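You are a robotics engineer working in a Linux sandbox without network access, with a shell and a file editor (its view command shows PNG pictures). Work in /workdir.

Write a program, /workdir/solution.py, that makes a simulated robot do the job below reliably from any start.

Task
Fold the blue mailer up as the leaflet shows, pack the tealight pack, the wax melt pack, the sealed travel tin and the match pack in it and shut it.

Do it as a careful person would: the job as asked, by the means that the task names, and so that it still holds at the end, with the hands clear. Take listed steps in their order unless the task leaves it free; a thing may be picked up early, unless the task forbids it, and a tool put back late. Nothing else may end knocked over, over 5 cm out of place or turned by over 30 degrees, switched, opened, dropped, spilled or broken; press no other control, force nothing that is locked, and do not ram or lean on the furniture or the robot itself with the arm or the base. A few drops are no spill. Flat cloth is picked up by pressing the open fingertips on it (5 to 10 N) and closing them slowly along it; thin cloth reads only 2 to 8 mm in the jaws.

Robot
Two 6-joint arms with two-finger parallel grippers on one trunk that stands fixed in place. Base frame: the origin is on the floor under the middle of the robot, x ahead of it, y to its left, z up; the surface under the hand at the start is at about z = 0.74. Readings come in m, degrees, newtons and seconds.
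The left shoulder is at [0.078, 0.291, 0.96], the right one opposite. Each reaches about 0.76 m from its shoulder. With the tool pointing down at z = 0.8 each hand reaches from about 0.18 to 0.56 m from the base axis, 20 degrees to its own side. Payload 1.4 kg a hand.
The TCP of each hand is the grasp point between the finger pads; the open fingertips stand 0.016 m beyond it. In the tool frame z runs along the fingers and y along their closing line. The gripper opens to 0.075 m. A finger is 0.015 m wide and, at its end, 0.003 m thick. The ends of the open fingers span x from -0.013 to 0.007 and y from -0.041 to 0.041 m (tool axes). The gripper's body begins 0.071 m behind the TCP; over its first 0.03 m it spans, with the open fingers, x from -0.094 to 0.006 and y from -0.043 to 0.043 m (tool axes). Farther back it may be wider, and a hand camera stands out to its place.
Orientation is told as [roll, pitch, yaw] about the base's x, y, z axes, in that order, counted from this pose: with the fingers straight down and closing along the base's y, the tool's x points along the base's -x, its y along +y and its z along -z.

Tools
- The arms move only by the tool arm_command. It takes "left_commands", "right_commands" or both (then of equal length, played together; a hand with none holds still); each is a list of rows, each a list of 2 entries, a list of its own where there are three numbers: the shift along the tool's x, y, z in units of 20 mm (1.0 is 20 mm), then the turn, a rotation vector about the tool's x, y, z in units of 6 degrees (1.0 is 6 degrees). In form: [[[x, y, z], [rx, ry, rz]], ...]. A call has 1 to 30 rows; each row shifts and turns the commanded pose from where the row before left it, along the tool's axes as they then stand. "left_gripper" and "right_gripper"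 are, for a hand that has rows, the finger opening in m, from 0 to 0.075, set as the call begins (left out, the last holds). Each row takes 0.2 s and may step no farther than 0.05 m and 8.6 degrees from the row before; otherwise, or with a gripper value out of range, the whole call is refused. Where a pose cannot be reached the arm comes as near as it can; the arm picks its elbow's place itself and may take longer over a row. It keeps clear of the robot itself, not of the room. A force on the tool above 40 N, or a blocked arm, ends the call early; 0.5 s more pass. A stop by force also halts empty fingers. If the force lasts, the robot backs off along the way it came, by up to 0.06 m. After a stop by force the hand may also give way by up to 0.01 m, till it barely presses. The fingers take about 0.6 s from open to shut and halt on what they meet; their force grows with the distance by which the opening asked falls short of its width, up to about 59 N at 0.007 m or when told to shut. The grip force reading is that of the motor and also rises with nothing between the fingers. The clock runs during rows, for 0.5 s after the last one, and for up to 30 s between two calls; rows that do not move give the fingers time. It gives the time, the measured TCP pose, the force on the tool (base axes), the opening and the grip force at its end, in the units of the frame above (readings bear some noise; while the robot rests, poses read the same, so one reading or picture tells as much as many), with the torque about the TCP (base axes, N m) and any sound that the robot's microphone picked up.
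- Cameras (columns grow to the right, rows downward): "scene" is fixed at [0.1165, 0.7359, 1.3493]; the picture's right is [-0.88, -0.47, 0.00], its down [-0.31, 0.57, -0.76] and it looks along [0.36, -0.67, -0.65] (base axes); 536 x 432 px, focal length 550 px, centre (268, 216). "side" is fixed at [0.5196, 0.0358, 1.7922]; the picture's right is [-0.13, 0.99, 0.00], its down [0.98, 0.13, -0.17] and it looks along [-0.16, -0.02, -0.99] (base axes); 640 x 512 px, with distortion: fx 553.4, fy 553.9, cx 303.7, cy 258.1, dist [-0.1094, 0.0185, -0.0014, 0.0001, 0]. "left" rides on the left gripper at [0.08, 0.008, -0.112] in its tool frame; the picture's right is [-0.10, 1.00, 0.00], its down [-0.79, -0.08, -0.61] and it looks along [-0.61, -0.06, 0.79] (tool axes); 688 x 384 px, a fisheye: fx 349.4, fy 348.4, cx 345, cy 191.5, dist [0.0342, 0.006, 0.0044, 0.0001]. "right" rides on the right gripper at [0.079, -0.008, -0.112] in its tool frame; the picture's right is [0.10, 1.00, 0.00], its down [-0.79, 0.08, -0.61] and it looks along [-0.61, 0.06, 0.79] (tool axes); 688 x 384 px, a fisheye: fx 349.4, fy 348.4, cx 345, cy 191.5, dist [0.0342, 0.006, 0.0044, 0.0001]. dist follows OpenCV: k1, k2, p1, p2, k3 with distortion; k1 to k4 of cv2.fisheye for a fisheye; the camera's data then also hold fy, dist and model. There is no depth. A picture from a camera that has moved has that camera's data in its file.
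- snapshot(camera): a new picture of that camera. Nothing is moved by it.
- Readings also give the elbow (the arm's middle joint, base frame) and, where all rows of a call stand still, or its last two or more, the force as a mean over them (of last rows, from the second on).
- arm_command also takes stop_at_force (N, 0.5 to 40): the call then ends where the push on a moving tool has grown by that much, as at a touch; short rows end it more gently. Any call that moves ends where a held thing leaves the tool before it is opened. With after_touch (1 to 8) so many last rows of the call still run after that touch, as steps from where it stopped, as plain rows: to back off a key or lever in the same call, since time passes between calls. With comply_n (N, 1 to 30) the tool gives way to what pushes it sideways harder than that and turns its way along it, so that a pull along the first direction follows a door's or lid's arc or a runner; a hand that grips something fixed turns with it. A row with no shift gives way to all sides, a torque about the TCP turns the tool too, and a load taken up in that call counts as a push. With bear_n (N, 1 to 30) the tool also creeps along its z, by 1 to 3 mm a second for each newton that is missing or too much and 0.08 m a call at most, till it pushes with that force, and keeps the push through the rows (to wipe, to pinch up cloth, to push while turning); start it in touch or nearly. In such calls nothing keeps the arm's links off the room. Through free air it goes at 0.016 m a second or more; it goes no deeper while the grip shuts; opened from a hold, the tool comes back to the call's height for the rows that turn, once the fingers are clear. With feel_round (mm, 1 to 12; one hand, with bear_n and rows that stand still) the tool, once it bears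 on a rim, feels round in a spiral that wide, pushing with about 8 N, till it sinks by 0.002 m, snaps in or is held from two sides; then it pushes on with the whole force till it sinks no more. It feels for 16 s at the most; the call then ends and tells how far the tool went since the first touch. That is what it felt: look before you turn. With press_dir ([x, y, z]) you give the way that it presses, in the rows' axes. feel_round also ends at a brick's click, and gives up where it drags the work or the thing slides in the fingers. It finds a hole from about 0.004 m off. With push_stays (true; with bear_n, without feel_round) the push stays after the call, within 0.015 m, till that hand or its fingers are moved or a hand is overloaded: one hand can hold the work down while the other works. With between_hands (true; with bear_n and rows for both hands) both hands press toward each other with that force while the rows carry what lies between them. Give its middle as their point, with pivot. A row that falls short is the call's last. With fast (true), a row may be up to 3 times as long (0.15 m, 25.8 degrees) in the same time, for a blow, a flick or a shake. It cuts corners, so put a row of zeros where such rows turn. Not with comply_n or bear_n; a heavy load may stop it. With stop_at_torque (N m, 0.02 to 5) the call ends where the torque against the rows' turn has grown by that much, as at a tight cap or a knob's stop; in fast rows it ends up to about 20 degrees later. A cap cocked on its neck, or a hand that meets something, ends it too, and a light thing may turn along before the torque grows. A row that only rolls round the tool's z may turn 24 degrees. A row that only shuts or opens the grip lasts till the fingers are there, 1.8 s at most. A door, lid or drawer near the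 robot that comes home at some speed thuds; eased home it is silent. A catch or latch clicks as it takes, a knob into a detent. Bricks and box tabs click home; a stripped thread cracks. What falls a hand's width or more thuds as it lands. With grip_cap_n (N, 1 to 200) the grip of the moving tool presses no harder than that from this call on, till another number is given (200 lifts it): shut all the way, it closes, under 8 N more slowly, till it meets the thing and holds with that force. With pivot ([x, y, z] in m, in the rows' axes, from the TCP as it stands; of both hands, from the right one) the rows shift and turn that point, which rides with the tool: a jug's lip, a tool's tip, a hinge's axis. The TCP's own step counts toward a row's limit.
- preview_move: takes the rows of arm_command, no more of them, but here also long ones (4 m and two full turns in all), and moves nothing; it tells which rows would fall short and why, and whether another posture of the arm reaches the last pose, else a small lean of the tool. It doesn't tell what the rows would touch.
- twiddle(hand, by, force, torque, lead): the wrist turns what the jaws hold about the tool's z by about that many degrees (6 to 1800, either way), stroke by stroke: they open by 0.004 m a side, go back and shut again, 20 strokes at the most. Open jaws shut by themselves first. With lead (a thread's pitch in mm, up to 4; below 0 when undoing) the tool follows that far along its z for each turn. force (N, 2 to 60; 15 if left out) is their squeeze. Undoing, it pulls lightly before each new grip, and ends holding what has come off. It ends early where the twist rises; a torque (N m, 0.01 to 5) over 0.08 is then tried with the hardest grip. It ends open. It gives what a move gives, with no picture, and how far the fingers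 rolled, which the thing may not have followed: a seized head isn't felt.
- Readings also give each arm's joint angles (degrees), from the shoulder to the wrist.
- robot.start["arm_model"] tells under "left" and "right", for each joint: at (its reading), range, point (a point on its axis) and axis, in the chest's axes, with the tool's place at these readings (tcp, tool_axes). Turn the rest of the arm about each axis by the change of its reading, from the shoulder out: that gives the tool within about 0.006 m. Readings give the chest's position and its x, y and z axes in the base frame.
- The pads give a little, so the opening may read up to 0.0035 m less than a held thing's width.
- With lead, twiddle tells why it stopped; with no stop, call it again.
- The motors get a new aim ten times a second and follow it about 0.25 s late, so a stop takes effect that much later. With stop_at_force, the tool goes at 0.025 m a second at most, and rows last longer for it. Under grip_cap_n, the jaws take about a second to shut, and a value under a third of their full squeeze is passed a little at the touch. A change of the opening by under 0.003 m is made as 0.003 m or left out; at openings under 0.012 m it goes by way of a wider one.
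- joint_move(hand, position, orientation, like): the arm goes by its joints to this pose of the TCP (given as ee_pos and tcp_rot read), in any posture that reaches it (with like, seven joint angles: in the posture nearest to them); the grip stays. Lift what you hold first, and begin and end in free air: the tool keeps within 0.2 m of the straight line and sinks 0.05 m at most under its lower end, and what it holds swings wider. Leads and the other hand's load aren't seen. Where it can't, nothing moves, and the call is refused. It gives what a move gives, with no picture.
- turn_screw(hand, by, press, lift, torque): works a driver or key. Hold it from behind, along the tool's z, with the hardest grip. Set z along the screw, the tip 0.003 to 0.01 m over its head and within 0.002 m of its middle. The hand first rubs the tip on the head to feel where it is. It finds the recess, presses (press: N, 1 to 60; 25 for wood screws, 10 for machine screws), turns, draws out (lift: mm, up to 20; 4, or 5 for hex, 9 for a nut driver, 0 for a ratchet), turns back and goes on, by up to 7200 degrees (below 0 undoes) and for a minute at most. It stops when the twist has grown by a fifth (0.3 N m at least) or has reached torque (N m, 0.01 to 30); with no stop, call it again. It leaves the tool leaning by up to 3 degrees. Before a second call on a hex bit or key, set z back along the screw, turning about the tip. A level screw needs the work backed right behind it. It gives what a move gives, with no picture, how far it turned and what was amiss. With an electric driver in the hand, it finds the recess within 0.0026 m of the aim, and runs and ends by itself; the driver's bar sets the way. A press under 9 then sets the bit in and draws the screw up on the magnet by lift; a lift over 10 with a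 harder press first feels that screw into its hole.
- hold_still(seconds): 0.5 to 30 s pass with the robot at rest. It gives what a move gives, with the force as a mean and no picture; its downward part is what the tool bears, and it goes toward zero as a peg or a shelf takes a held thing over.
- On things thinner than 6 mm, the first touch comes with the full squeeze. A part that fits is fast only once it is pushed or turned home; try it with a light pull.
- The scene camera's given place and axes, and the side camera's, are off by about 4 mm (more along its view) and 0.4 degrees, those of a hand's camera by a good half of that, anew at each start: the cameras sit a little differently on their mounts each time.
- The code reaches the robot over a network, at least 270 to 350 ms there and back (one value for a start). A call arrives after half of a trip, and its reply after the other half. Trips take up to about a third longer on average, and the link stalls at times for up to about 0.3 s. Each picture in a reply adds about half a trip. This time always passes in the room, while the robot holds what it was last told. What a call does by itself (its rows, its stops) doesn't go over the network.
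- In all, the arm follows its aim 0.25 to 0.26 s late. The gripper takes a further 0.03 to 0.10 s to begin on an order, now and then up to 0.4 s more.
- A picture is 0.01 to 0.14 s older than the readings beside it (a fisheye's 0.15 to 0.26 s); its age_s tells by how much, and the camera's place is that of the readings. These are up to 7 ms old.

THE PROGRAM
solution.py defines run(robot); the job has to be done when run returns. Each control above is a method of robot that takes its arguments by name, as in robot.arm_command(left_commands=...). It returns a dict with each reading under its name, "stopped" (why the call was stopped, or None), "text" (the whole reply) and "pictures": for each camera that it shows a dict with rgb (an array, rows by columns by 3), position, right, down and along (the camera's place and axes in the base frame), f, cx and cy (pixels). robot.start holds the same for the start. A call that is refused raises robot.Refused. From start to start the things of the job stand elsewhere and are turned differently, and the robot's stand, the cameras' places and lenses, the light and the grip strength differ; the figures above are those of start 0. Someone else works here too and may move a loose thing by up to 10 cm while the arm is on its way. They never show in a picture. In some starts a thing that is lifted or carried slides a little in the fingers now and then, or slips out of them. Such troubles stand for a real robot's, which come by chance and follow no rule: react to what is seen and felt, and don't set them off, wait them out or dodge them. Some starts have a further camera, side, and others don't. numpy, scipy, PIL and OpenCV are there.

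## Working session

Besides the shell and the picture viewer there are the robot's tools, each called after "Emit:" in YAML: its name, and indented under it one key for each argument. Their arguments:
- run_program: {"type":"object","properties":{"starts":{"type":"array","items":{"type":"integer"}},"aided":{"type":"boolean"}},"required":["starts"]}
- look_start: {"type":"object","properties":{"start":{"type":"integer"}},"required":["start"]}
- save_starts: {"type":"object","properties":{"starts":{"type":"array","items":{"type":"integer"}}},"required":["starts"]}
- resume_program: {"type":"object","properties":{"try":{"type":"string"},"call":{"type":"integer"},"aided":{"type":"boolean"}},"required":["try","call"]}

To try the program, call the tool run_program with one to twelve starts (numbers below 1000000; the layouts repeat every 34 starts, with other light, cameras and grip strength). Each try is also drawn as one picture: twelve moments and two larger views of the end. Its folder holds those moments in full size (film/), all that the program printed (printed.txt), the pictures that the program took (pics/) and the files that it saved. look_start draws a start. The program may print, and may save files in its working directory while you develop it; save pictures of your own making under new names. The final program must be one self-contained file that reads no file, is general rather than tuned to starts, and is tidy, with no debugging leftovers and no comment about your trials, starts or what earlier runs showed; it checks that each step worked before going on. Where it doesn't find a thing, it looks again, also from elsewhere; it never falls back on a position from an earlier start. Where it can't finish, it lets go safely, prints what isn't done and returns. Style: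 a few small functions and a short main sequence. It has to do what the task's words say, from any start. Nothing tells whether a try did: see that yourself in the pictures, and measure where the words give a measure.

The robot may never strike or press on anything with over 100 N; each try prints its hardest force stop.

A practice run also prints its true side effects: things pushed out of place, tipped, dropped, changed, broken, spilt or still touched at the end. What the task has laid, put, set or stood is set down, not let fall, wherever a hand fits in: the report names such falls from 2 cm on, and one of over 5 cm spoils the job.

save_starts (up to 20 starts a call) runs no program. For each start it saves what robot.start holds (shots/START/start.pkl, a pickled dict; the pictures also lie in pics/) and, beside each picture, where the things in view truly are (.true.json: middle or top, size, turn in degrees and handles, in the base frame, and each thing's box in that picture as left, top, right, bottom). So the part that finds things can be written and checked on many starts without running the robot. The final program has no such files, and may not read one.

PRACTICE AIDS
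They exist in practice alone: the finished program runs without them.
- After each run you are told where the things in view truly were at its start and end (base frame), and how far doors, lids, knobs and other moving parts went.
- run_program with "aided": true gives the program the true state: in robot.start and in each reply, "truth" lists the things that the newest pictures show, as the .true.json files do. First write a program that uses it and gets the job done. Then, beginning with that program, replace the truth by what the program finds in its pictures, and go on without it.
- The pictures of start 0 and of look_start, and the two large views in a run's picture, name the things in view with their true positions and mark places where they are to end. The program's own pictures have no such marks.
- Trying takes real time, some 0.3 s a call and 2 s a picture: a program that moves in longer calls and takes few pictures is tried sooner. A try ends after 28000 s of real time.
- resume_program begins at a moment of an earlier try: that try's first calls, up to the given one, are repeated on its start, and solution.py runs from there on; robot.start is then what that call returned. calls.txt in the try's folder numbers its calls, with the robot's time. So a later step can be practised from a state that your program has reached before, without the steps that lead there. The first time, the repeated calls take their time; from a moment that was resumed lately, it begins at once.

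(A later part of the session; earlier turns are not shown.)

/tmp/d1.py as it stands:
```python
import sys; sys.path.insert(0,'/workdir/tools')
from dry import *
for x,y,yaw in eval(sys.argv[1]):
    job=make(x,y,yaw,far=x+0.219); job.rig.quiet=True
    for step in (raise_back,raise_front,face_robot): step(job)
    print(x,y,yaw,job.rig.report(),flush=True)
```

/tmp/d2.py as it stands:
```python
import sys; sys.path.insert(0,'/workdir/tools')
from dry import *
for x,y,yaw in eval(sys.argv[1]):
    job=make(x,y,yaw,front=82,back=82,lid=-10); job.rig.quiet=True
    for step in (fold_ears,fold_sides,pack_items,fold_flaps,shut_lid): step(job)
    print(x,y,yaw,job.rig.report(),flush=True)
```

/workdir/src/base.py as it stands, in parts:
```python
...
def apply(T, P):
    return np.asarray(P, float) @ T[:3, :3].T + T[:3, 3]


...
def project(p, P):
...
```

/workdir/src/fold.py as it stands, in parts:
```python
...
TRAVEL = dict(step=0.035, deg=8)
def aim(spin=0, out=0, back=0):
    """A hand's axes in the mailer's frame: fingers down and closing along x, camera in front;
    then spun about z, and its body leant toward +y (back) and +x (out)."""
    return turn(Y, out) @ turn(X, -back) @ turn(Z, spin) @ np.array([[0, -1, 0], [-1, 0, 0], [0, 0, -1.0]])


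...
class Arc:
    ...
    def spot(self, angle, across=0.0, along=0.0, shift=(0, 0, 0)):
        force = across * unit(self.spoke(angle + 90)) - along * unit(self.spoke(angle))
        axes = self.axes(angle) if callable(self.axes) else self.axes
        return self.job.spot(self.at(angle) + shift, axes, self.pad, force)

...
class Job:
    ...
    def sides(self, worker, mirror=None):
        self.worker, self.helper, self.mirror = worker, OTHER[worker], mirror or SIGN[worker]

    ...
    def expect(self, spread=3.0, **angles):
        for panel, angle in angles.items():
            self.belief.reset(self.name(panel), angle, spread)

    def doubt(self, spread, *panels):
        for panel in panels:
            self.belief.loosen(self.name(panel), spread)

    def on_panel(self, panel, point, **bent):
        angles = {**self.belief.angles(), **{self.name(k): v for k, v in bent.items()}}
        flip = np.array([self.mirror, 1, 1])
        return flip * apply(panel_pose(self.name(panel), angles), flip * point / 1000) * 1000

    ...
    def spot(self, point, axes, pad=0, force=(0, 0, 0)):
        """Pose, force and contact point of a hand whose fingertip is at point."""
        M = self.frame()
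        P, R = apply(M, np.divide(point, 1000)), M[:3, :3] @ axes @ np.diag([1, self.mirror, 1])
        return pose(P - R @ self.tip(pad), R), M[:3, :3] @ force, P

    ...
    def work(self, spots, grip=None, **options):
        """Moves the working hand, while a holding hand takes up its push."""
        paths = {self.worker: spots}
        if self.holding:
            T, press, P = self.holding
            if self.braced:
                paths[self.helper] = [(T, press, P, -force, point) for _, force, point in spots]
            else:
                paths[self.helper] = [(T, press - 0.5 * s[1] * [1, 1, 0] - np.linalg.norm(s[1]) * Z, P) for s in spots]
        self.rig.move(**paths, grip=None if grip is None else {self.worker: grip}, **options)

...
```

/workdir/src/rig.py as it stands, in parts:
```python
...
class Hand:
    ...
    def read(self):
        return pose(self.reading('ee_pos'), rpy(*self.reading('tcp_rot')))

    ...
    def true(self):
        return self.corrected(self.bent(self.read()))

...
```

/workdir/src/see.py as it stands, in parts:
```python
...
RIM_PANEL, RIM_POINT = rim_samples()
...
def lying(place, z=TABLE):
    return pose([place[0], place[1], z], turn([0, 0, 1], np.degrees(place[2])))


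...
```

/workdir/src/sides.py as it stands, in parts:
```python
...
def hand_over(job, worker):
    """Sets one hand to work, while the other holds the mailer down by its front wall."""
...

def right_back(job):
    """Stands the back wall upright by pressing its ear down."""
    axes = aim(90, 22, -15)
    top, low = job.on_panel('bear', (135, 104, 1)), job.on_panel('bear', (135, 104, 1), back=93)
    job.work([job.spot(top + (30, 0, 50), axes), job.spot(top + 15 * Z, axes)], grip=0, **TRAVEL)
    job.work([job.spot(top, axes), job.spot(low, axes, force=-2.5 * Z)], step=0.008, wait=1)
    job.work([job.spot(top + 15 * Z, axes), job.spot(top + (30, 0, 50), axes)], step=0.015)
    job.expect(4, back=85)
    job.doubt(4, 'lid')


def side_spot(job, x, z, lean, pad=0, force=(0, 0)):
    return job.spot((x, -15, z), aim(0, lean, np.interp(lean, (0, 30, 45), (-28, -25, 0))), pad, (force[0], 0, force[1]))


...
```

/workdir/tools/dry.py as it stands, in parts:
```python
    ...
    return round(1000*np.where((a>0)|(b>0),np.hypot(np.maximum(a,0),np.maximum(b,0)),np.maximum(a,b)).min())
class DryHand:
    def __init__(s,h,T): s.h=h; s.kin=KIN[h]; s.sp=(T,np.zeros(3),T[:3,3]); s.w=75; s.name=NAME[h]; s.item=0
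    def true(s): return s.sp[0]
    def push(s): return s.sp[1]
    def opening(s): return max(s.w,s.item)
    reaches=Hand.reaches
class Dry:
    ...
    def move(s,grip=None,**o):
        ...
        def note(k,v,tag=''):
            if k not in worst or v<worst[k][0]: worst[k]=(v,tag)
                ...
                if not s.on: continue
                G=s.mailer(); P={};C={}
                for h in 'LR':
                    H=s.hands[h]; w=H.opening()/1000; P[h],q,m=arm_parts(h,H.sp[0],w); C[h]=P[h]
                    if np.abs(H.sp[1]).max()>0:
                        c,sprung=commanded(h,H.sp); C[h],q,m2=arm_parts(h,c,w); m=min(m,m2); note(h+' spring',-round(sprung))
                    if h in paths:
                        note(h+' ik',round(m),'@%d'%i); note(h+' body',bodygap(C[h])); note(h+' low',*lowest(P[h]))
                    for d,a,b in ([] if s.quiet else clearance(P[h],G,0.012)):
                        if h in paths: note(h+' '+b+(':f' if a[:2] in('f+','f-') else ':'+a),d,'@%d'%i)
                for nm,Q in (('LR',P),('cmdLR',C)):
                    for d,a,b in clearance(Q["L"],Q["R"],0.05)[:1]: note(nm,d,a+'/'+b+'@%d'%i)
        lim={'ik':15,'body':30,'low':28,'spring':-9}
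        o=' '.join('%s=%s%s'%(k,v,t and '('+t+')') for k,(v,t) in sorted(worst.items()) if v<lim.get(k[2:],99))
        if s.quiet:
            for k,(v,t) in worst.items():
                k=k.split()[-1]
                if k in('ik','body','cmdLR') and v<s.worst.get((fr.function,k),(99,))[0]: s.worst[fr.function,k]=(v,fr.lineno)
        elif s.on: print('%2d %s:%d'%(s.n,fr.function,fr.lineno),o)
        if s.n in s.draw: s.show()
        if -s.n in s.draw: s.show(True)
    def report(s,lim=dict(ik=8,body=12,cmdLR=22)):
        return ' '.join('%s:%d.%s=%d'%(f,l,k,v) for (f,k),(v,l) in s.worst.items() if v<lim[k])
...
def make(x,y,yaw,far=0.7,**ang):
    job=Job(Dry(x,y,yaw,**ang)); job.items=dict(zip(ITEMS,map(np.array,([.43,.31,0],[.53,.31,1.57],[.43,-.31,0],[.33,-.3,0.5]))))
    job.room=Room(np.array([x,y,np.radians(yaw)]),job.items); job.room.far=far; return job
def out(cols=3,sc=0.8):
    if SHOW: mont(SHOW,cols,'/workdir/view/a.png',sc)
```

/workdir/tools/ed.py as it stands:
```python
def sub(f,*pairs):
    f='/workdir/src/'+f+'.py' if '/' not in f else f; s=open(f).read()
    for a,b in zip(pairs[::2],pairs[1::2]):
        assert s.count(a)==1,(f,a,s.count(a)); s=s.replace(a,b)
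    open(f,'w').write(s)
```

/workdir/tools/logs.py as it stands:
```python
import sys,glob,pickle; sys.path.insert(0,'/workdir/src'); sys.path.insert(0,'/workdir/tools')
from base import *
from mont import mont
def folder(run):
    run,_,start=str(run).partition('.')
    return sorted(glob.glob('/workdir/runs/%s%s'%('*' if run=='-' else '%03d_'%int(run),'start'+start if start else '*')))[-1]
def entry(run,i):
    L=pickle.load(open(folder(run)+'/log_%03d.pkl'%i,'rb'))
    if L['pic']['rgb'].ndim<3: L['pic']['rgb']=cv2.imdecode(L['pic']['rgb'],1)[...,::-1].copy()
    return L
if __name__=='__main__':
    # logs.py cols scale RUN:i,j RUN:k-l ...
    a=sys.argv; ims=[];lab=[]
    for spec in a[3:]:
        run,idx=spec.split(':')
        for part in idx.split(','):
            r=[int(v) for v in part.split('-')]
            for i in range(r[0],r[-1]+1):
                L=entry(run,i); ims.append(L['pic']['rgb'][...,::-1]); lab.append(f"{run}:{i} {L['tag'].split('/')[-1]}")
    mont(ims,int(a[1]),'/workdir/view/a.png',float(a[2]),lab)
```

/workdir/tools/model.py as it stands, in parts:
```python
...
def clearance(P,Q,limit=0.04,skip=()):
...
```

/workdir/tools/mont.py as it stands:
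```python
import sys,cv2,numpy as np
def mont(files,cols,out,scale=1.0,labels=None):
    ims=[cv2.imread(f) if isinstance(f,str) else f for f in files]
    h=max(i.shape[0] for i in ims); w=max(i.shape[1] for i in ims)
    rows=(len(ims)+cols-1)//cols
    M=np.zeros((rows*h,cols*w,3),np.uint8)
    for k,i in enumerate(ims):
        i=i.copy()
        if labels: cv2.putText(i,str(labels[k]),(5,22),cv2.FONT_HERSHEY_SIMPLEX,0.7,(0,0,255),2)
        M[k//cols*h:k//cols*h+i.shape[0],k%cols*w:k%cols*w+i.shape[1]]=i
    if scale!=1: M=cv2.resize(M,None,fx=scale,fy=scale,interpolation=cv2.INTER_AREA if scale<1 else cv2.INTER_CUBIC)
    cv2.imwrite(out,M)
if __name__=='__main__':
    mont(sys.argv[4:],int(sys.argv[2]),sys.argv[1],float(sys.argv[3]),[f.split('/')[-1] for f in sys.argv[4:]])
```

```bash
cd /workdir; for s in 7 24 3; do echo "--- $s"; sed -n '/===== fold_sides/,$p' runs/054_start$s/log.txt | cut -c1-190; done;  echo "--- 16"; sed -n '/===== face_robot/,$p' runs/054_start16/log.txt | cut -c1-190
```

```text
--- 7
 336.1 c195 ===== fold_sides
 339.9 c196   fold_sides/right_back  | L -48 -59 23 e -0 2 -2 F 0.1 -0.5 -8.4 w2.2 | R 108 29 74 e 2 -1 4 F -0.4 1.6 -2.4 w0.0
 342.4 c197   fold_sides/right_back  | L -49 -59 23 e -1 3 -2 F 0.2 -0.6 -10.9 w2.2 | R 113 10 40 e 6 -5 -4 F -0.2 0.8 -2.2 w0.0
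 344.6 c198   fold_sides/right_back  | L -48 -59 23 e -0 2 -2 F 0.1 -0.6 -8.5 w2.2 | R 137 29 102 e 1 -0 -4 F 0.4 -0.5 1.5 w0.0
 347.9 c199   fold_sides/roll_side  | L -48 -59 23 e -0 2 -2 F 0.1 -0.6 -8.4 w2.2 | R 264 -14 51 e -1 1 1 F -0.2 -0.1 0.1 w0.0
 350.1 c200   roll_side/heel  | L -60 -62 53 e -3 -1 -3 F 0.0 -0.4 1.2 w2.2
 352.1 c201   fold_sides/roll_side  | R 186 -16 7 e 1 -1 -3 F -0.1 0.5 0.5 w0.0
 354.7 c202   roll_side/bear  | L -51 -62 23 e -3 -0 -2 F 0.6 -0.5 -14.9 w2.2
 356.9 c203   fold_sides/roll_side  | L -52 -62 22 e -4 -1 -3 F 1.9 -0.4 -17.5 w2.2 | R 159 -15 69 e -6 -0 -0 F 0.3 0.0 2.2 w0.0
 359.9 c204   fold_sides/roll_side  | L -52 -62 22 e -4 -1 -3 F 1.5 -0.3 -17.4 w2.2 | R 80 -15 69 e 0 -0 3 F -1.9 1.7 -4.4 w46.2
 362.5 c205   fold_sides/roll_side  | L -52 -62 23 e -4 -1 -2 F 0.9 -0.3 -18.2 w2.2 | R 67 -14 36 e -8 1 6 F 1.0 1.5 -5.3 w46.2
 362.5 c206 !! fold_sides/roll_side stopped in row 2 (right hand): the held thing left the tool; the commanded pose is now the measured one
 364.5 c207 !! fold_sides/roll_side stopped in row 4 (right hand): the held thing left the tool; the commanded pose is now the measured one
 366.8 c208 !! fold_sides/roll_side stopped in row 4 (right hand): the held thing left the tool; the commanded pose is now the measured one
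 368.8 c209 !! fold_sides/roll_side stopped in row 3 (right hand): the held thing left the tool; the commanded pose is now the measured one
 372.1 c210   fold_sides/roll_side  | L -54 -62 21 e -6 -1 -4 F 0.5 -0.7 -16.3 w2.2 | R 75 -11 29 e -4 4 5 F 0.2 0.5 -3.6 w32.0
 373.7 c211   fold_sides/roll_side  | L -52 -61 22 e -4 -0 -3 F 0.7 -0.7 -18.4 w2.2 | R 74 -11 22 e -6 4 8 F -0.1 1.5 -7.2 w32.1
 375.6 c212   fold_sides/latch_side  | L -50 -61 23 e -2 -0 -2 F 0.5 -0.7 -14.5 w2.2 | R 84 -10 20 e -4 5 8 F -0.5 1.3 -3.5 w8.7
 376.9 c213   fold_sides/latch_side  | L -50 -61 23 e -2 -0 -2 F 0.5 -0.7 -14.4 w2.2 | R 85 -9 19 e -5 6 3 F 0.2 -0.2 -0.4 w9.5
 380.3 c214   fold_sides/latch_side  | L -53 -64 17 e -5 -3 -8 F -0.2 -1.5 -29.7 w2.2 | R 84 -12 15 e -6 3 3 F -0.3 0.8 -18.6 w8.8
 382.3 c215   fold_sides/latch_side  | L -50 -61 23 e -3 -0 -2 F 0.7 -0.6 -14.6 w2.2 | R 86 -10 17 e -4 5 1 F 0.6 -1.9 1.7 w8.8
 382.3 c216 !! fold_sides/latch_side stopped in row 18 (left hand): the arm was blocked; the commanded pose is now the measured one stops so far: 1
 386.9 c216 FAILED stopped in row 18 (left hand): the arm was blocked; the commanded pose is now the measured one
 386.9 c219 #77 PEEK failed at 427 -1 271 err -9 2 -0 front=90(90) back=85(?) lid=-6(?) fearL=79(78) bearL=80(75) outerR=0(90) topR=0(61) innerR=0(119) fearR=79(90) bearR=69(90)
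--- 24
 364.4 c201 ===== fold_sides
 368.4 c202   fold_sides/right_back  | L 104 21 68 e 2 -1 1 F -0.1 0.1 -0.6 w0.0 | R -47 -60 27 e 2 2 2 F 0.6 -0.0 -10.5 w2.2
 370.7 c203   fold_sides/right_back  | L 106 9 41 e 4 -5 -3 F -0.3 0.4 -2.4 w0.0 | R -48 -60 27 e 2 1 2 F 0.7 0.0 -13.0 w2.2
 373.0 c204   fold_sides/right_back  | L 131 21 98 e -1 -1 -4 F -0.1 -0.5 1.6 w0.0 | R -48 -60 27 e 2 2 2 F 0.6 0.1 -10.7 w2.2
 376.4 c205   fold_sides/roll_side  | L 265 -14 51 e 0 1 1 F -0.4 0.1 -0.2 w0.0 | R -48 -60 27 e 2 2 2 F 0.6 0.0 -10.6 w2.2
 378.7 c206   roll_side/heel  | R -59 -64 52 e -1 -3 -4 F -0.4 -0.4 1.8 w2.2
 380.8 c207   fold_sides/roll_side  | L 187 -15 6 e 2 -0 -4 F 0.0 0.3 0.6 w0.0
 383.4 c208   roll_side/bear  | R -50 -63 27 e -0 -2 2 F 1.0 0.3 -17.2 w2.2
 385.5 c209   fold_sides/roll_side  | L 160 -15 69 e -5 -0 -1 F 0.0 -0.1 2.1 w0.0 | R -50 -64 27 e -1 -2 2 F 2.3 0.5 -19.8 w2.2
 388.6 c210   fold_sides/roll_side  | L 79 -15 69 e -0 -0 3 F -1.7 0.8 -3.9 w45.8 | R -50 -64 27 e -1 -2 2 F 1.8 0.5 -19.5 w2.2
 391.2 c211   fold_sides/roll_side  | L 70 -13 31 e -5 2 1 F 1.4 -0.5 -2.2 w45.8 | R -50 -64 27 e -1 -3 2 F 1.1 0.4 -20.1 w2.2
 391.2 c212 !! fold_sides/roll_side stopped in row 2 (left hand): the held thing left the tool; the commanded pose is now the measured one
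 394.9 c213   fold_sides/roll_side  | L 77 -12 29 e -2 3 5 F 0.1 0.6 -3.9 w31.7 | R -50 -63 26 e -0 -2 1 F 1.1 0.6 -18.9 w2.2
 396.6 c214   fold_sides/roll_side  | L 76 -12 18 e -4 3 4 F 0.6 -0.0 -4.7 w32.0 | R -50 -64 26 e -0 -2 1 F 1.3 0.6 -20.9 w2.2
 398.7 c215   fold_sides/latch_side  | L 86 -12 16 e -2 3 4 F -0.1 0.3 -1.5 w8.3 | R -50 -63 27 e -0 -2 2 F 1.3 0.7 -17.2 w2.2
 400.0 c216   fold_sides/latch_side  | L 86 -12 16 e -4 3 -0 F 0.2 -0.7 0.9 w8.3 | R -50 -63 27 e -0 -2 2 F 1.3 0.7 -17.2 w2.2
 403.5 c217   fold_sides/latch_side  | L 87 -14 16 e -3 1 4 F 0.1 0.3 -19.6 w8.3 | R -52 -67 21 e -2 -6 -4 F 0.3 -0.1 -32.3 w2.2
 405.6 c218   fold_sides/latch_side  | L 86 -12 16 e -4 3 0 F 0.6 -0.9 1.2 w8.3 | R -50 -63 27 e -1 -2 2 F 1.3 0.6 -17.1 w2.2
 405.6 c219 !! fold_sides/latch_side stopped in row 17 (right hand): the force on the tool passed its limit at 46 N (the readings are from after the stop); the commanded pose is now the meas
 409.9 c219 FAILED stopped in row 17 (right hand): the force on the tool passed its limit at 46 N (the readings are from after the stop); the commanded pose is now the measured one
 409.9 c222 #74 PEEK failed at 431 0 270 err -5 2 0 front=91(90) back=85(82) lid=-13(?) outerL=0(90) topL=0(59) innerL=0(120) fearL=88(90) bearL=75(90) fearR=85(80) bearR=71(76)
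--- 3
 341.1 c199 ===== fold_sides
 344.7 c200   fold_sides/right_back  | L -49 -59 26 e 0 -1 1 F -0.1 0.7 -10.5 w2.1 | R 105 24 71 e 0 -2 2 F -0.0 1.0 -1.5 w0.0
 346.9 c201   fold_sides/right_back  | L -49 -59 26 e 0 -1 1 F -0.1 1.0 -13.1 w2.1 | R 109 9 40 e 4 -6 -4 F -0.2 0.6 -2.3 w0.0
 349.2 c202   fold_sides/right_back  | L -49 -59 26 e 0 -1 1 F -0.0 0.7 -10.5 w2.1 | R 137 26 100 e 2 -0 -3 F 0.1 -0.6 1.4 w0.0
 352.5 c203   fold_sides/roll_side  | L -49 -59 26 e 0 -1 1 F -0.0 0.7 -10.5 w2.1 | R 266 -13 52 e 1 2 2 F -0.9 0.2 -0.9 w0.0
 354.7 c204   roll_side/heel  | L -61 -61 53 e -3 -3 -3 F 0.5 -0.6 0.7 w2.1
 356.7 c205   fold_sides/roll_side  | R 189 -15 7 e 4 -0 -3 F -0.5 0.3 -0.1 w0.0
 359.5 c206   roll_side/bear  | L -51 -62 25 e -2 -4 0 F 0.2 1.3 -17.0 w2.1
 361.6 c207   fold_sides/roll_side  | L -51 -62 25 e -1 -4 0 F 1.2 1.4 -19.5 w2.2 | R 165 -12 68 e 0 3 -1 F -1.2 -0.3 1.6 w0.0
 364.4 c208   fold_sides/roll_side  | L -52 -62 25 e -2 -4 0 F 0.8 1.5 -19.4 w2.2 | R 86 -15 63 e 6 -0 -3 F -1.8 0.4 -2.5 w46.2
 367.0 c209   fold_sides/roll_side  | L -51 -62 25 e -1 -4 0 F 0.3 1.5 -20.2 w2.1 | R 79 -17 29 e 4 -2 -1 F 0.3 0.3 -3.0 w46.1
 368.2 c210   fold_sides/roll_side  | L -51 -61 25 e -2 -3 0 F 0.3 1.5 -19.1 w2.1 | R 84 -18 25 e 5 -3 1 F -0.5 1.1 -3.5 w32.2
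 369.8 c211   fold_sides/roll_side  | L -53 -61 25 e -3 -3 0 F 0.4 1.7 -21.4 w2.1 | R 82 -17 15 e 2 -2 1 F -0.0 1.0 -5.5 w32.2
 371.6 c212   fold_sides/latch_side  | L -51 -58 26 e -1 -0 1 F 0.2 0.9 -16.5 w2.1 | R 87 -15 18 e -1 0 6 F -0.4 2.0 -4.1 w2.2
 372.9 c213   fold_sides/latch_side  | L -51 -58 25 e -1 -0 0 F 0.2 0.9 -16.4 w2.1 | R 86 -12 19 e -4 3 3 F 0.3 0.4 -0.9 w6.2
 376.3 c214   fold_sides/latch_side  | L -51 -65 20 e -1 -6 -5 F -1.3 1.7 -32.3 w2.1 | R 82 -14 4 e -8 1 -8 F 2.5 -2.5 -11.1 w6.2
 378.3 c215   fold_sides/latch_side  | L -50 -59 26 e -0 -1 1 F 0.3 0.9 -16.5 w2.1 | R 83 -12 12 e -7 3 -4 F 1.9 -2.3 4.4 w6.4
 378.3 c216 !! fold_sides/latch_side stopped in row 18 (left hand): the arm was blocked; the commanded pose is now the measured one stops so far: 1
 382.8 c216 FAILED stopped in row 18 (left hand): the arm was blocked; the commanded pose is now the measured one
 382.8 c219 #75 PEEK failed at 431 -4 269 err -11 5 1 front=90(88) back=85(83) lid=-7(?) tuck=2(?) fearL=73(77) bearL=75(75) topR=0(129) innerR=0(53) fearR=72(101) bearR=71(94)
--- 16
 257.9 c148 ===== face_robot
 262.1 c149   face_robot  | L -41 -290 173 e 3 1 -2 F -0.1 -0.3 0.8 w0.0
 263.6 c150   face_robot/pinch  | R -8 -56 86 e 2 2 1 F -0.3 -0.0 -0.1 w40.0
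 263.6 c153 #54 LOOK face_robot/pinch n467 ag0.98 at 349 45 185 err -5 1 0 0.5s
 267.3 c154   face_robot/pinch  | R -7 -58 29 e 3 0 4 F -0.1 -0.4 -1.2 w40.0
 269.2 c155   face_robot/pinch  | R -7 -57 28 e 3 1 3 F -0.1 -0.4 -1.1 w2.2
 274.5 c156   face_robot/carry  | R 10 53 28 e 2 -2 3 F 0.0 -0.3 -1.2 w2.2
 275.5 c157   face_robot/let_go  | R -8 -56 28 e 2 2 3 F 0.2 -0.0 -1.1 w2.2
 277.2 c158   face_robot/let_go  | R -9 -58 26 e 1 0 1 F 0.0 -0.1 -0.3 w40.2
 279.3 c159   face_robot/let_go  | R -11 -59 80 e -1 -1 -5 F -0.1 -0.4 2.0 w40.2
 279.3 c162 #57 LOOK face_robot n538 ag0.99 at 424 -1 270 err -5 0 -0 0.5s
 279.3 c162 ===== fold_ears
 284.0 c163   hand_over/stand_by  | L 173 -43 112 e 3 -3 2 F -0.7 0.3 -1.5 w0.0
 285.5 c164   hand_over/pinch  | R -49 -58 82 e 1 0 -3 F -0.3 -0.1 1.2 w40.2
 285.5 c167 #60 LOOK hand_over/pinch n547 ag0.98 at 424 -1 270 err -5 0 -0 0.4s
 289.4 c168   hand_over/pinch  | R -51 -59 27 e -1 -1 2 F 0.8 -0.2 -1.2 w40.2
 291.4 c169   hand_over/pinch  | R -50 -59 28 e 0 -1 3 F 0.4 0.0 -1.4 w2.2
 293.5 c170   hand_over/bear  | R -50 -60 27 e 0 -2 2 F 0.5 0.0 -11.1 w2.2
 296.4 c171   fold_ears/fold_ear  | L 113 97 18 e -1 -0 5 F -0.5 0.3 -1.0 w0.0 | R -50 -59 27 e 0 -1 2 F 0.5 0.1 -11.2 w2.2
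 299.5 c172   fold_ear/sweep  | L 131 46 11 e -3 -13 -5 F 0.9 -0.7 1.2 w0.0 | R -50 -59 27 e 0 -1 2 F 0.4 1.1 -13.2 w2.2
 299.5 c172     felt bear 10>26.8 T0.5
 302.6 c173   fold_ear/sweep  | L 113 22 16 e 2 1 -3 F 0.7 -1.3 1.7 w0.0 | R -48 -60 28 e 2 -2 3 F 0.7 0.4 -11.8 w2.2
 302.6 c173     felt bear 70>66.5 T0.1
 306.2 c174   fold_ear/sweep  | L 71 19 18 e 4 -3 -1 F -1.3 1.3 -1.9 w0.0 | R -50 -58 27 e -0 -0 2 F 0.6 0.3 -11.7 w2.2
 306.2 c174     felt bear 130>123.2 T1.8
 307.9 c175   fold_ear/sweep  | L 51 36 27 e -6 6 9 F -0.8 1.2 -1.5 w0.0 | R -48 -60 28 e 2 -2 3 F 1.0 -0.5 -13.0 w2.2
 307.9 c175     felt bear 145>155.5 T1.5
 312.2 c176   fold_ears/fold_ear  | L 162 21 65 e -0 -4 -4 F 0.7 -0.7 1.2 w0.0 | R -50 -59 27 e -0 -1 2 F 0.6 0.2 -11.4 w2.2
 312.2 c179 #63 LOOK fold_ears/fold_ear n349 ag0.95 at 425 -1 270 err -5 1 -0 front=93(90) bearL=69(77) 0.4s
 317.3 c180   fold_ears/fold_ear  | L 126 -81 19 e 0 1 3 F -0.6 0.5 -2.6 w0.0 | R -49 -60 27 e 0 -0 2 F 0.6 0.2 -11.3 w2.2
 320.6 c181   fold_ear/sweep  | L 120 -39 17 e -8 1 4 F 0.1 1.7 -0.6 w0.0 | R -48 -60 27 e 1 -1 2 F 0.8 -0.8 -13.0 w2.2
 320.6 c181     felt fear 35>41.1 T1.4
 323.3 c182   fold_ear/sweep  | L 90 -20 15 e -3 -4 3 F -0.7 0.4 -0.9 w0.0 | R -48 -60 27 e 2 -1 2 F 1.1 0.1 -12.5 w2.2
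 323.3 c182     felt fear 95>98.5 T0.7
 325.6 c183   fold_ear/sweep  | L 59 -31 12 e -1 -2 -1 F 0.0 -0.2 0.2 w0.0 | R -49 -59 27 e 0 0 2 F 0.7 0.5 -11.9 w2.2
 325.6 c183     felt fear 145>147.5 T0.2
 328.5 c184   fold_ears/fold_ear  | L 161 -28 57 e -0 -3 -5 F 1.1 -0.5 2.8 w0.0 | R -48 -60 27 e 1 -0 2 F 0.3 0.2 -11.0 w2.2
 328.5 c187 #66 LOOK fold_ears/fold_ear n319 ag0.97 at 426 -2 269 err -5 1 0 back=82(75) fearL=85(78) bearL=64(77) 0.4s
 332.2 c188   hand_over/let_go  | R -49 -59 27 e 1 0 2 F 0.4 0.3 -1.1 w2.2
 334.0 c189   hand_over/let_go  | R -49 -58 26 e 0 1 1 F 0.2 0.0 -0.6 w40.2
 336.1 c190   hand_over/let_go  | R -50 -59 91 e -1 0 -4 F -0.7 -0.2 1.7 w40.2
 337.8 c191   hand_over/stand_by  | R 170 -39 110 e 0 1 -0 F 0.1 -0.5 0.6 w40.2
 339.5 c192   hand_over/pinch  | L -51 -63 83 e -1 -5 -2 F -0.6 0.2 0.7 w40.0
 339.5 c195 #69 LOOK hand_over/pinch n381 ag0.96 at 426 -2 269 err -5 1 0 front=93(83) back=82(75) fearL=84(78) bearL=66(77) 0.5s
 343.5 c196   hand_over/pinch  | L -48 -58 28 e 2 -0 3 F 0.2 0.5 -1.3 w40.0
 345.4 c197   hand_over/pinch  | L -49 -58 28 e 1 0 3 F 0.2 0.3 -1.3 w2.2
 347.2 c198   hand_over/bear  | L -49 -58 27 e 1 0 2 F 0.3 0.5 -11.1 w2.2
 347.2 c199 !! fold_ears/fold_ear stopped in row 10 (right hand): the force on the tool passed its limit at 40 N (the readings are from after the stop); the commanded pose is now the measure
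 350.1 c199 FAILED stopped in row 10 (right hand): the force on the tool passed its limit at 40 N (the readings are from after the stop); the commanded pose is now the measured one
 350.1 c202 #72 PEEK failed at 426 -2 269 err -9 3 0 front=90(90) back=82(?) lid=-16(?) fearL=84(78) bearL=66(77) fearR=-4(?) bearR=-21(-20)
```

```bash
cd /workdir; ls runs/054_start3 runs/054_start3/film | head -150 | grep -v log_ | tr '\n' ' '; grep -h "LOOK raise_back/push_back_wall\|LOOK raise_front n" runs/05[34]*/log.txt | cut -c1-150; python3 tools/logs.py 3 0.62 54.3:73-75 54.16:70-72
```

```text
runs/054_start3: calls.txt film film.png log.txt pics printed.txt solution.py state_face_robot_c132.pkl state_fold_ears_c146.pkl state_fold_sides_c199.pkl state_lay_out_c30.pkl state_raise_back_c65.pkl state_raise_front_c105.pkl  runs/054_start3/film: 00_0s.png 01_19s.png 02_54s.png 03_74s.png 04_104s.png 05_128s.png 06_174s.png 07_218s.png 08_264s.png 09_301s.png 10_383s.png 11_384s.png  208.6 c119 #45 LOOK raise_back/push_back_wall n527 ag0.99 at 335 52 190 err -4 -0 0 back=85(85) lid=-12(-13) bearL=-22(-23) bearR=-12(-23) 0.5s
 255.7 c144 #51 LOOK raise_front n347 ag0.98 at 339 41 188 err -3 0 -0 front=85(82) fearL=-3(-3) fearR=-5(-3) bearR=-12(-16) 0.6s
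 217.5 c128 #53 LOOK raise_back/push_back_wall n552 ag0.99 at 431 -23 351 err -2 -1 -0 back=86(86) lid=-3(-2) bearL=-13(-14) bearR=-15(-14) 0.5s
 265.7 c152 #59 LOOK raise_front n310 ag0.90 at 432 -18 351 err -2 -2 0 front=87(82) back=77(82) fearL=-2(-4) fearR=-4(-4) 0.5s
 169.9 c103 #44 LOOK raise_back/push_back_wall n588 ag0.99 at 450 107 192 err -7 1 -0 back=83(83) lid=-8(-7) bearL=-11(-10) bearR=-11(-10) 0.5s
 223.1 c133 #50 LOOK raise_front n344 ag0.93 at 456 103 191 err -3 4 -0 front=83(82) back=78(80) bearR=-11(-7) 0.6s
 207.3 c120 #45 LOOK raise_back/push_back_wall n550 ag0.99 at 344 56 188 err -6 -1 -0 back=86(85) lid=-16(-16) bearL=-26(-26) bearR=-12(-26) 0.6s
 257.9 c148 #51 LOOK raise_front n386 ag0.99 at 349 44 185 err -5 0 0 front=86(83) back=82(83) bearR=-12(-20) 0.4s
 191.3 c108 #41 LOOK raise_back/push_back_wall n523 ag0.99 at 388 -56 354 err -5 -1 -0 back=86(86) lid=-10(-10) bearL=-12(-19) bearR=-19(-19) 0.5s
 240.0 c134 #47 LOOK raise_front n332 ag0.97 at 389 -49 355 err -5 -1 -0 front=88(84) lid=-14(-9) fearL=-6(-8) fearR=-7(-8) 0.5s
 172.8 c105 #42 LOOK raise_back/push_back_wall n526 ag0.99 at 397 62 188 err -5 5 0 back=86(86) lid=-4(-3) bearL=-16(-15) bearR=-14(-15) 0.6s
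 221.4 c132 #48 LOOK raise_front n378 ag0.91 at 397 58 188 err -6 6 1 front=88(84) back=79(83) lid=-6(-2) fearL=-10(-7) fearR=-8(-7) 0.5s
 170.3 c104 #44 LOOK raise_back/push_back_wall n605 ag0.99 at 395 58 188 err -7 5 0 back=84(84) lid=-6(-5) bearL=-12(-11) bearR=-12(-11) 0.6s
 215.5 c128 #50 LOOK raise_front n338 ag0.98 at 396 54 187 err -7 5 0 front=86(83) back=76(80) fearL=-8(-7) fearR=-8(-7) 0.5s
```

View /workdir/view/a.png

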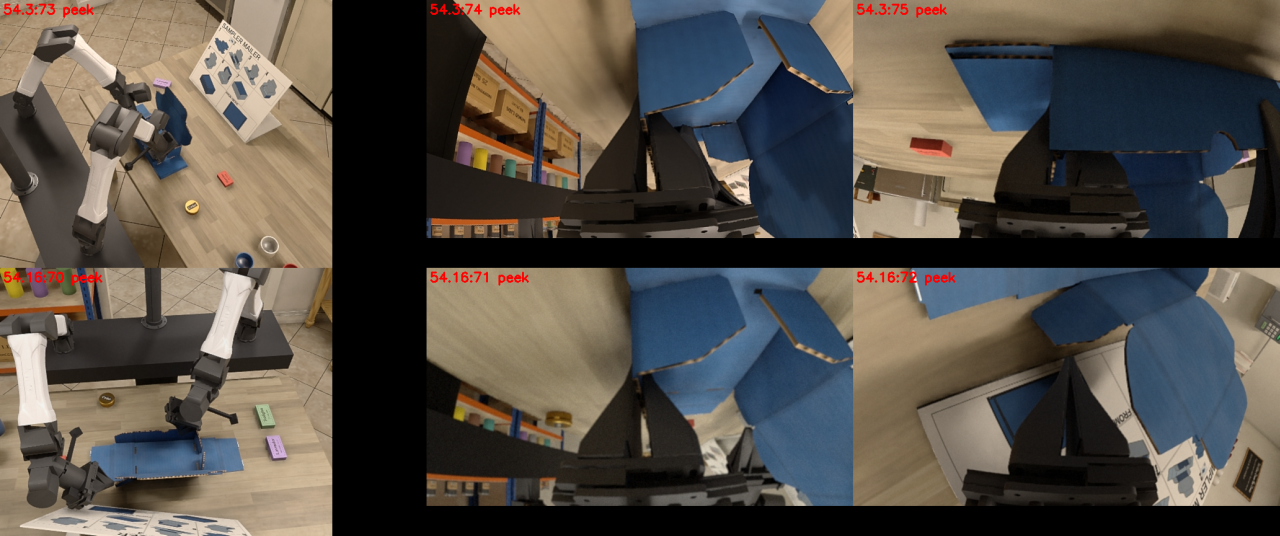

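```bash
cd /workdir; python3 - <<'P'
import json,glob
names=set()
for f in glob.glob('shots/*/pics/*.true.json'):
    for t in json.load(open(f))['things']: names.add(t['name'])
print([n for n in names if 'mailer' not in n])
P
cat tools/top.py | head -30; python3 - <<'P'
import sys; sys.path.insert(0,'/workdir/tools')
from mont import mont
import cv2,glob
ims=[cv2.imread(f) for s in (16,18) for c in ('scene','side','left','right') for f in glob.glob(f'/workdir/shots/{s}/pics/*{c}.png')]
print(len(ims)); mont(ims,3,'/workdir/view/a.png',0.8)
P
```

```text
['tealight pack', 'sealed travel tin', 'red votive cup', 'white votive cup', 'match pack', 'blue votive cup', 'green votive cup', 'wax melt pack']
import sys,pickle; sys.path.insert(0,'/workdir/src'); sys.path.insert(0,'/workdir/tools')
from base import *
from mont import mont
def top(pic,z=0.74,res=0.004,xr=(0.1,0.95),yr=(-0.7,0.65)):
    xs=np.arange(xr[1],xr[0],-res); ys=np.arange(yr[1],yr[0],-res)
    P=np.stack([*np.meshgrid(xs,ys,indexing='ij'),np.full((len(xs),len(ys)),z)],-1)
    uv=project(pic,P).astype(np.float32)
    return cv2.remap(pic['rgb'],uv[...,0],uv[...,1],cv2.INTER_LINEAR)
if __name__=='__main__':
    ims=[];S=[int(x) for x in sys.argv[2:]]
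    for s in S:
        d=pickle.load(open(f'/workdir/shots/{s}/start.pkl','rb')); im=top(d['pictures'][sys.argv[1]])[...,::-1].copy()
        for x in (0.2,0.3,0.7,0.8): cv2.line(im,(0,int((0.95-x)/0.004)),(400,int((0.95-x)/0.004)),(0,0,0),1)
        cv2.circle(im,(int(0.65/0.004),int((0.95-0.43)/0.004)),int(0.236/0.004),(0,0,255),1)
        ims.append(im)
    mont(ims,5,'/workdir/view/a.png',1.0,S)
8
```

View /workdir/view/a.png

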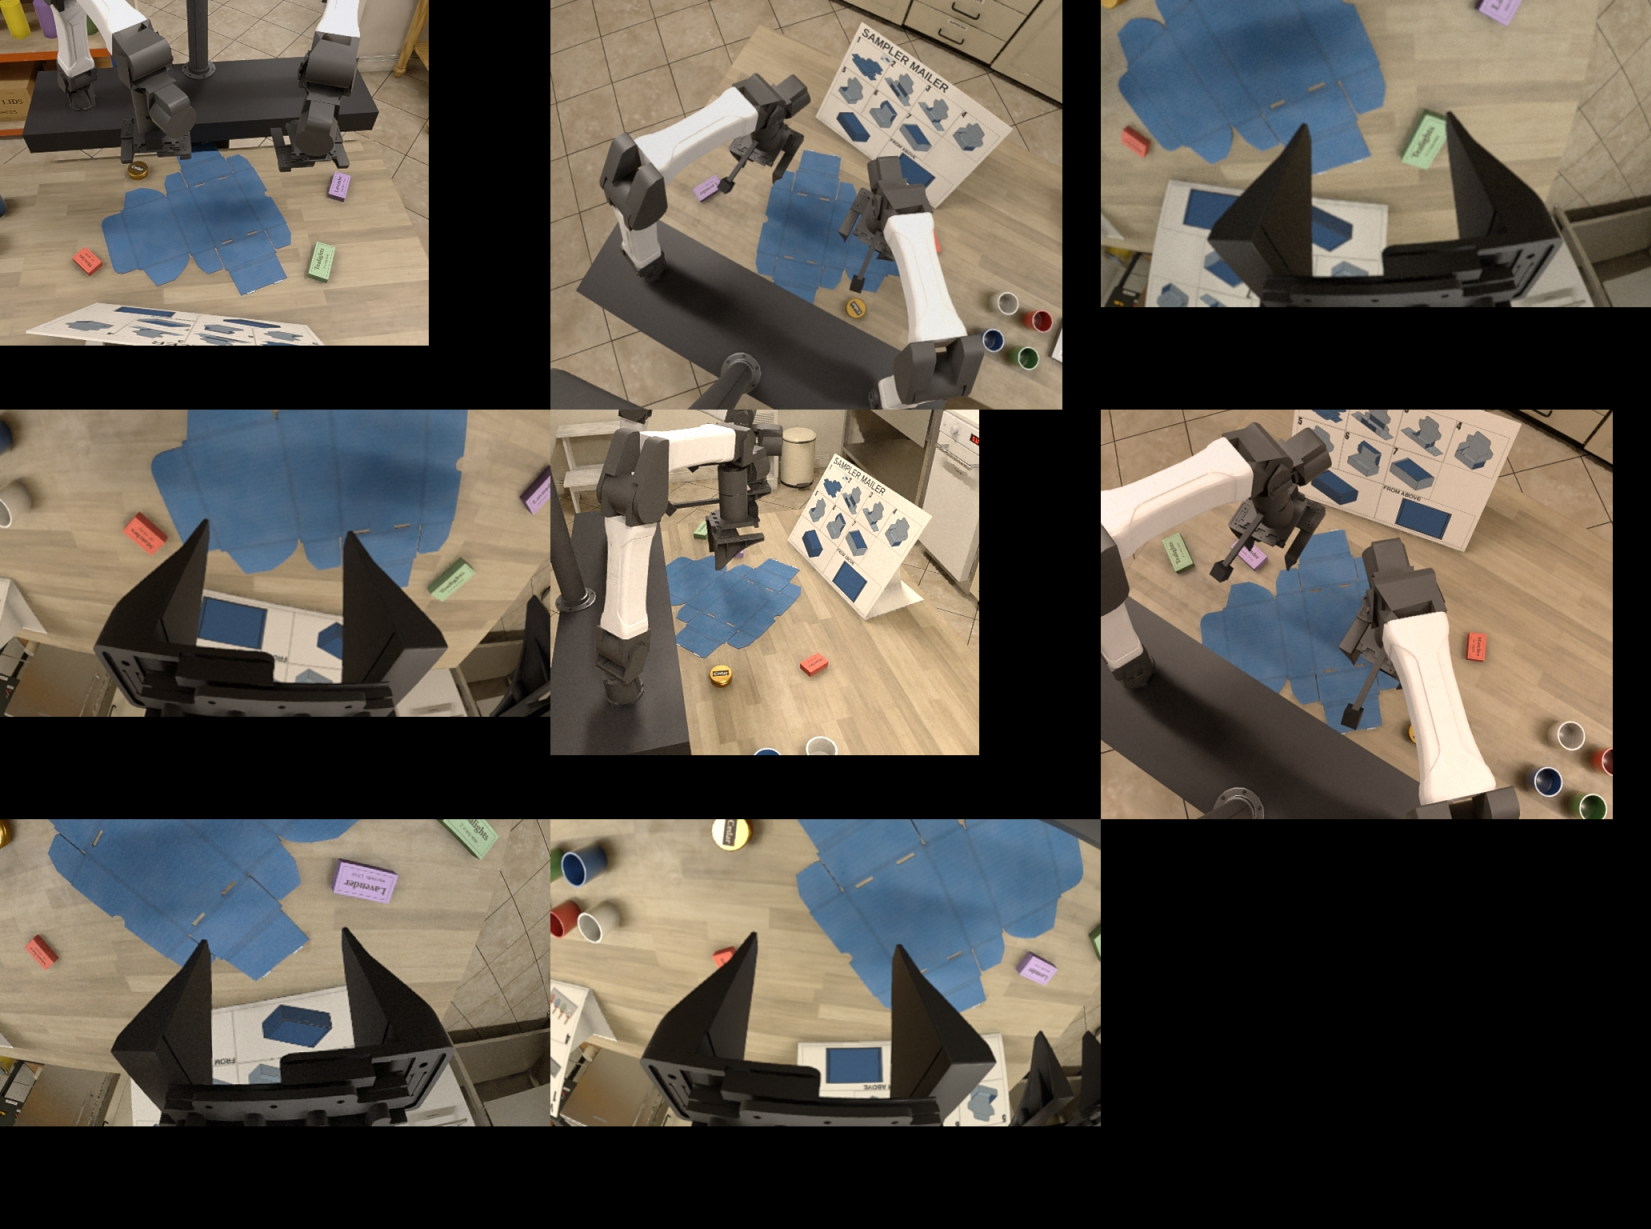

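```bash
cd /workdir; python3 - <<'P'
import sys,pickle,json,glob; sys.path.insert(0,'src')
from see import *
for s,cam,off,C in ((18,'scene',(550,409),[(835,454),(931,516),(865,619),(787,541)]),(16,'side',(550,0),[(862,23),(1012,129),(946,206),(817,115)])):
    pic=pickle.load(open(f'shots/{s}/start.pkl','rb'))['pictures'][cam]; uv=(np.array(C)-off)/0.8
    def f(p):
        x,y,a,w,h,t=p; T=lying([x,y,a]); P=np.array([[h*np.sin(t),w/2,h*np.cos(t)],[h*np.sin(t),-w/2,h*np.cos(t)],[0,-w/2,0],[0,w/2,0]])
        return (project(pic,apply(T,P))-uv).ravel()
    r=least_squares(f,[.6,0,0,.35,.3,.4]); print(s,r.x.round(3),np.degrees(r.x[[2,5]]).round(),abs(r.fun).max().round(1))
F=[]
for s in range(34):
    T={}
    for f in glob.glob(f'shots/{s}/pics/*.true.json'):
        for t in json.load(open(f))['things']: T[t['name']]=t
    t=T['blue mailer']; F.append((round(apply(lying([*t['centre'][:2],np.radians(t['yaw'])]),RIM_POINT)[:,0].max(),3),s))
print([(float(a),b) for a,b in sorted(F)])
P
```

```text
18 [0.591 0.103 0.216 0.413 0.3   0.518] [12. 30.] 0.6
16 [ 0.604 -0.055 -0.175  0.443  0.276  0.645] [-10.  37.] 3.1
[(0.538, 18), (0.555, 16), (0.577, 30), (0.592, 8), (0.596, 6), (0.599, 2), (0.604, 0), (0.605, 29), (0.619, 15), (0.624, 1), (0.627, 31), (0.637, 11), (0.65, 21), (0.65, 24), (0.651, 14), (0.651, 23), (0.661, 13), (0.661, 20), (0.669, 33), (0.67, 17), (0.677, 9), (0.68, 22), (0.686, 19), (0.691, 12), (0.698, 10), (0.7, 26), (0.707, 7), (0.71, 32), (0.711, 4), (0.724, 28), (0.737, 5), (0.738, 3), (0.742, 25), (0.753, 27)]
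```

```bash
cd /workdir; python3 - <<'P'
import sys; sys.path.insert(0,'/workdir/tools')
from ed import sub
sub('tools/dry.py',"class DryHand:",'''def stand(x,y,a): return ('stand',apply(lying([x,y,np.radians(a)]),np.array([[h*.5+d,w,h*.866] for h in (0,.3) for w in (-.207,.207) for d in (0,.01)])))
STANDS=[stand(.591,.103,12),stand(.591,-.103,-12),stand(.6,-.055,-10),stand(.6,.055,10)]
class DryHand:''',"                    for d,a,b in ([] if s.quiet","""                        for d,a,b in clearance(P[h],STANDS,0.03)[:1]: note(h+' stand',d,a+'@%d'%i)
                    for d,a,b in ([] if s.quiet""","k in('ik','body','cmdLR')","k in('ik','body','cmdLR','stand')","cmdLR=22)","cmdLR=22,stand=12)")
sub('fold',"[(T, press - 0.5 * s[1] * [1, 1, 0] - np.linalg.norm(s[1]) * Z, P) for s in spots]","[(T, press - 0.5 * F * (1, 1, 0) - np.linalg.norm([*F[:2], max(F[2], 0)]) * Z, P) for _, F, _ in spots]")
s=open('src/sides.py').read()
a=s.index('def right_back'); b=s.index('def side_spot')
s=s[:a]+'''def right_back(job):
    """Stands the back wall upright with a finger behind the lid's crease."""
    def finger(back, x=72, push=0):
        return job.spot(job.on_panel('lid', (x, 127, -1), back=back, lid=-8), aim(90, 55, 0), (4, 28), -push * Y)
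    job.work([finger(66, 170), finger(66)], grip=56, **TRAVEL)
    job.work([finger(80), finger(93, push=3)], step=0.008, wait=2)
    job.work([finger(80), finger(66), finger(66, 170)], step=0.015)
    job.expect(3, back=85)
    job.doubt(4, 'lid')


'''+s[b:]
open('src/sides.py','w').write(s)
P
cat > /tmp/d4.py <<'P'
import sys; sys.path.insert(0,'/workdir/tools')
from dry import *
job=make(0.42,0,-90,front=90,back=80,lid=-10,**{k+s:v for k,v in dict(fear=78,bear=78).items() for s in 'LR'})
job.rig.on=False; hand_over(job,'R'); job.rig.on=True; job.rig.draw={job.rig.n+2}; right_back(job); job.work([side_spot(job, 265, 50, 45)], grip=0); out()
P
python3 /tmp/d4.py; (python3 /tmp/d2.py "[(0.42,0,-90),(0.40,0,-90)]"; python3 /tmp/d1.py "[(0.327,0.06,188)]") & python3 /tmp/d2.py "[(0.38,0,-90),(0.36,0,-90)]";  python3 /tmp/d1.py "[(0.343,-0.06,-8)]"; wait
```

```text
 6 right_back:51 L fearL:f=11(@0) L front:f=0(@0) R lid:f=0(@1) R stand=20(cam@1) R tuck:rail=8(@1) R wingR:f=0(@1) R wingR:rail=0(@1)
 7 right_back:52 L fearL:f=11(@0) L front:f=0(@0) R back:f=7(@0) R lid:f=0(@0) R tuck:f=7(@1) R tuck:rail=8(@0) R wingR:f=0(@0) R wingR:rail=0(@0)
 8 right_back:53 L fearL:f=11(@0) L front:f=0(@0) R back:f=7(@0) R lid:f=0(@0) R stand=20(cam@2) R tuck:rail=8(@0) R wingR:f=0(@0) R wingR:rail=0(@0)
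 9 <module>:4 L fearL:f=11(@0) L front:f=0(@0)
0.38 0 -90 latch_side:85.body=-10 pick:71.stand=0 pack_item:39.stand=5
0.42 0 -90 fold_ear:29.stand=4 pick:71.stand=0 pack_item:39.stand=5
0.36 0 -90 latch_side:85.body=-27 pick:71.stand=0 pack_item:39.stand=5
0.4 0 -90 latch_side:85.body=7 pick:71.stand=0 pack_item:39.stand=5
0.343 -0.06 -8 raise_front:77.cmdLR=19
0.327 0.06 188 raise_front:76.body=9 raise_front:77.cmdLR=19
```

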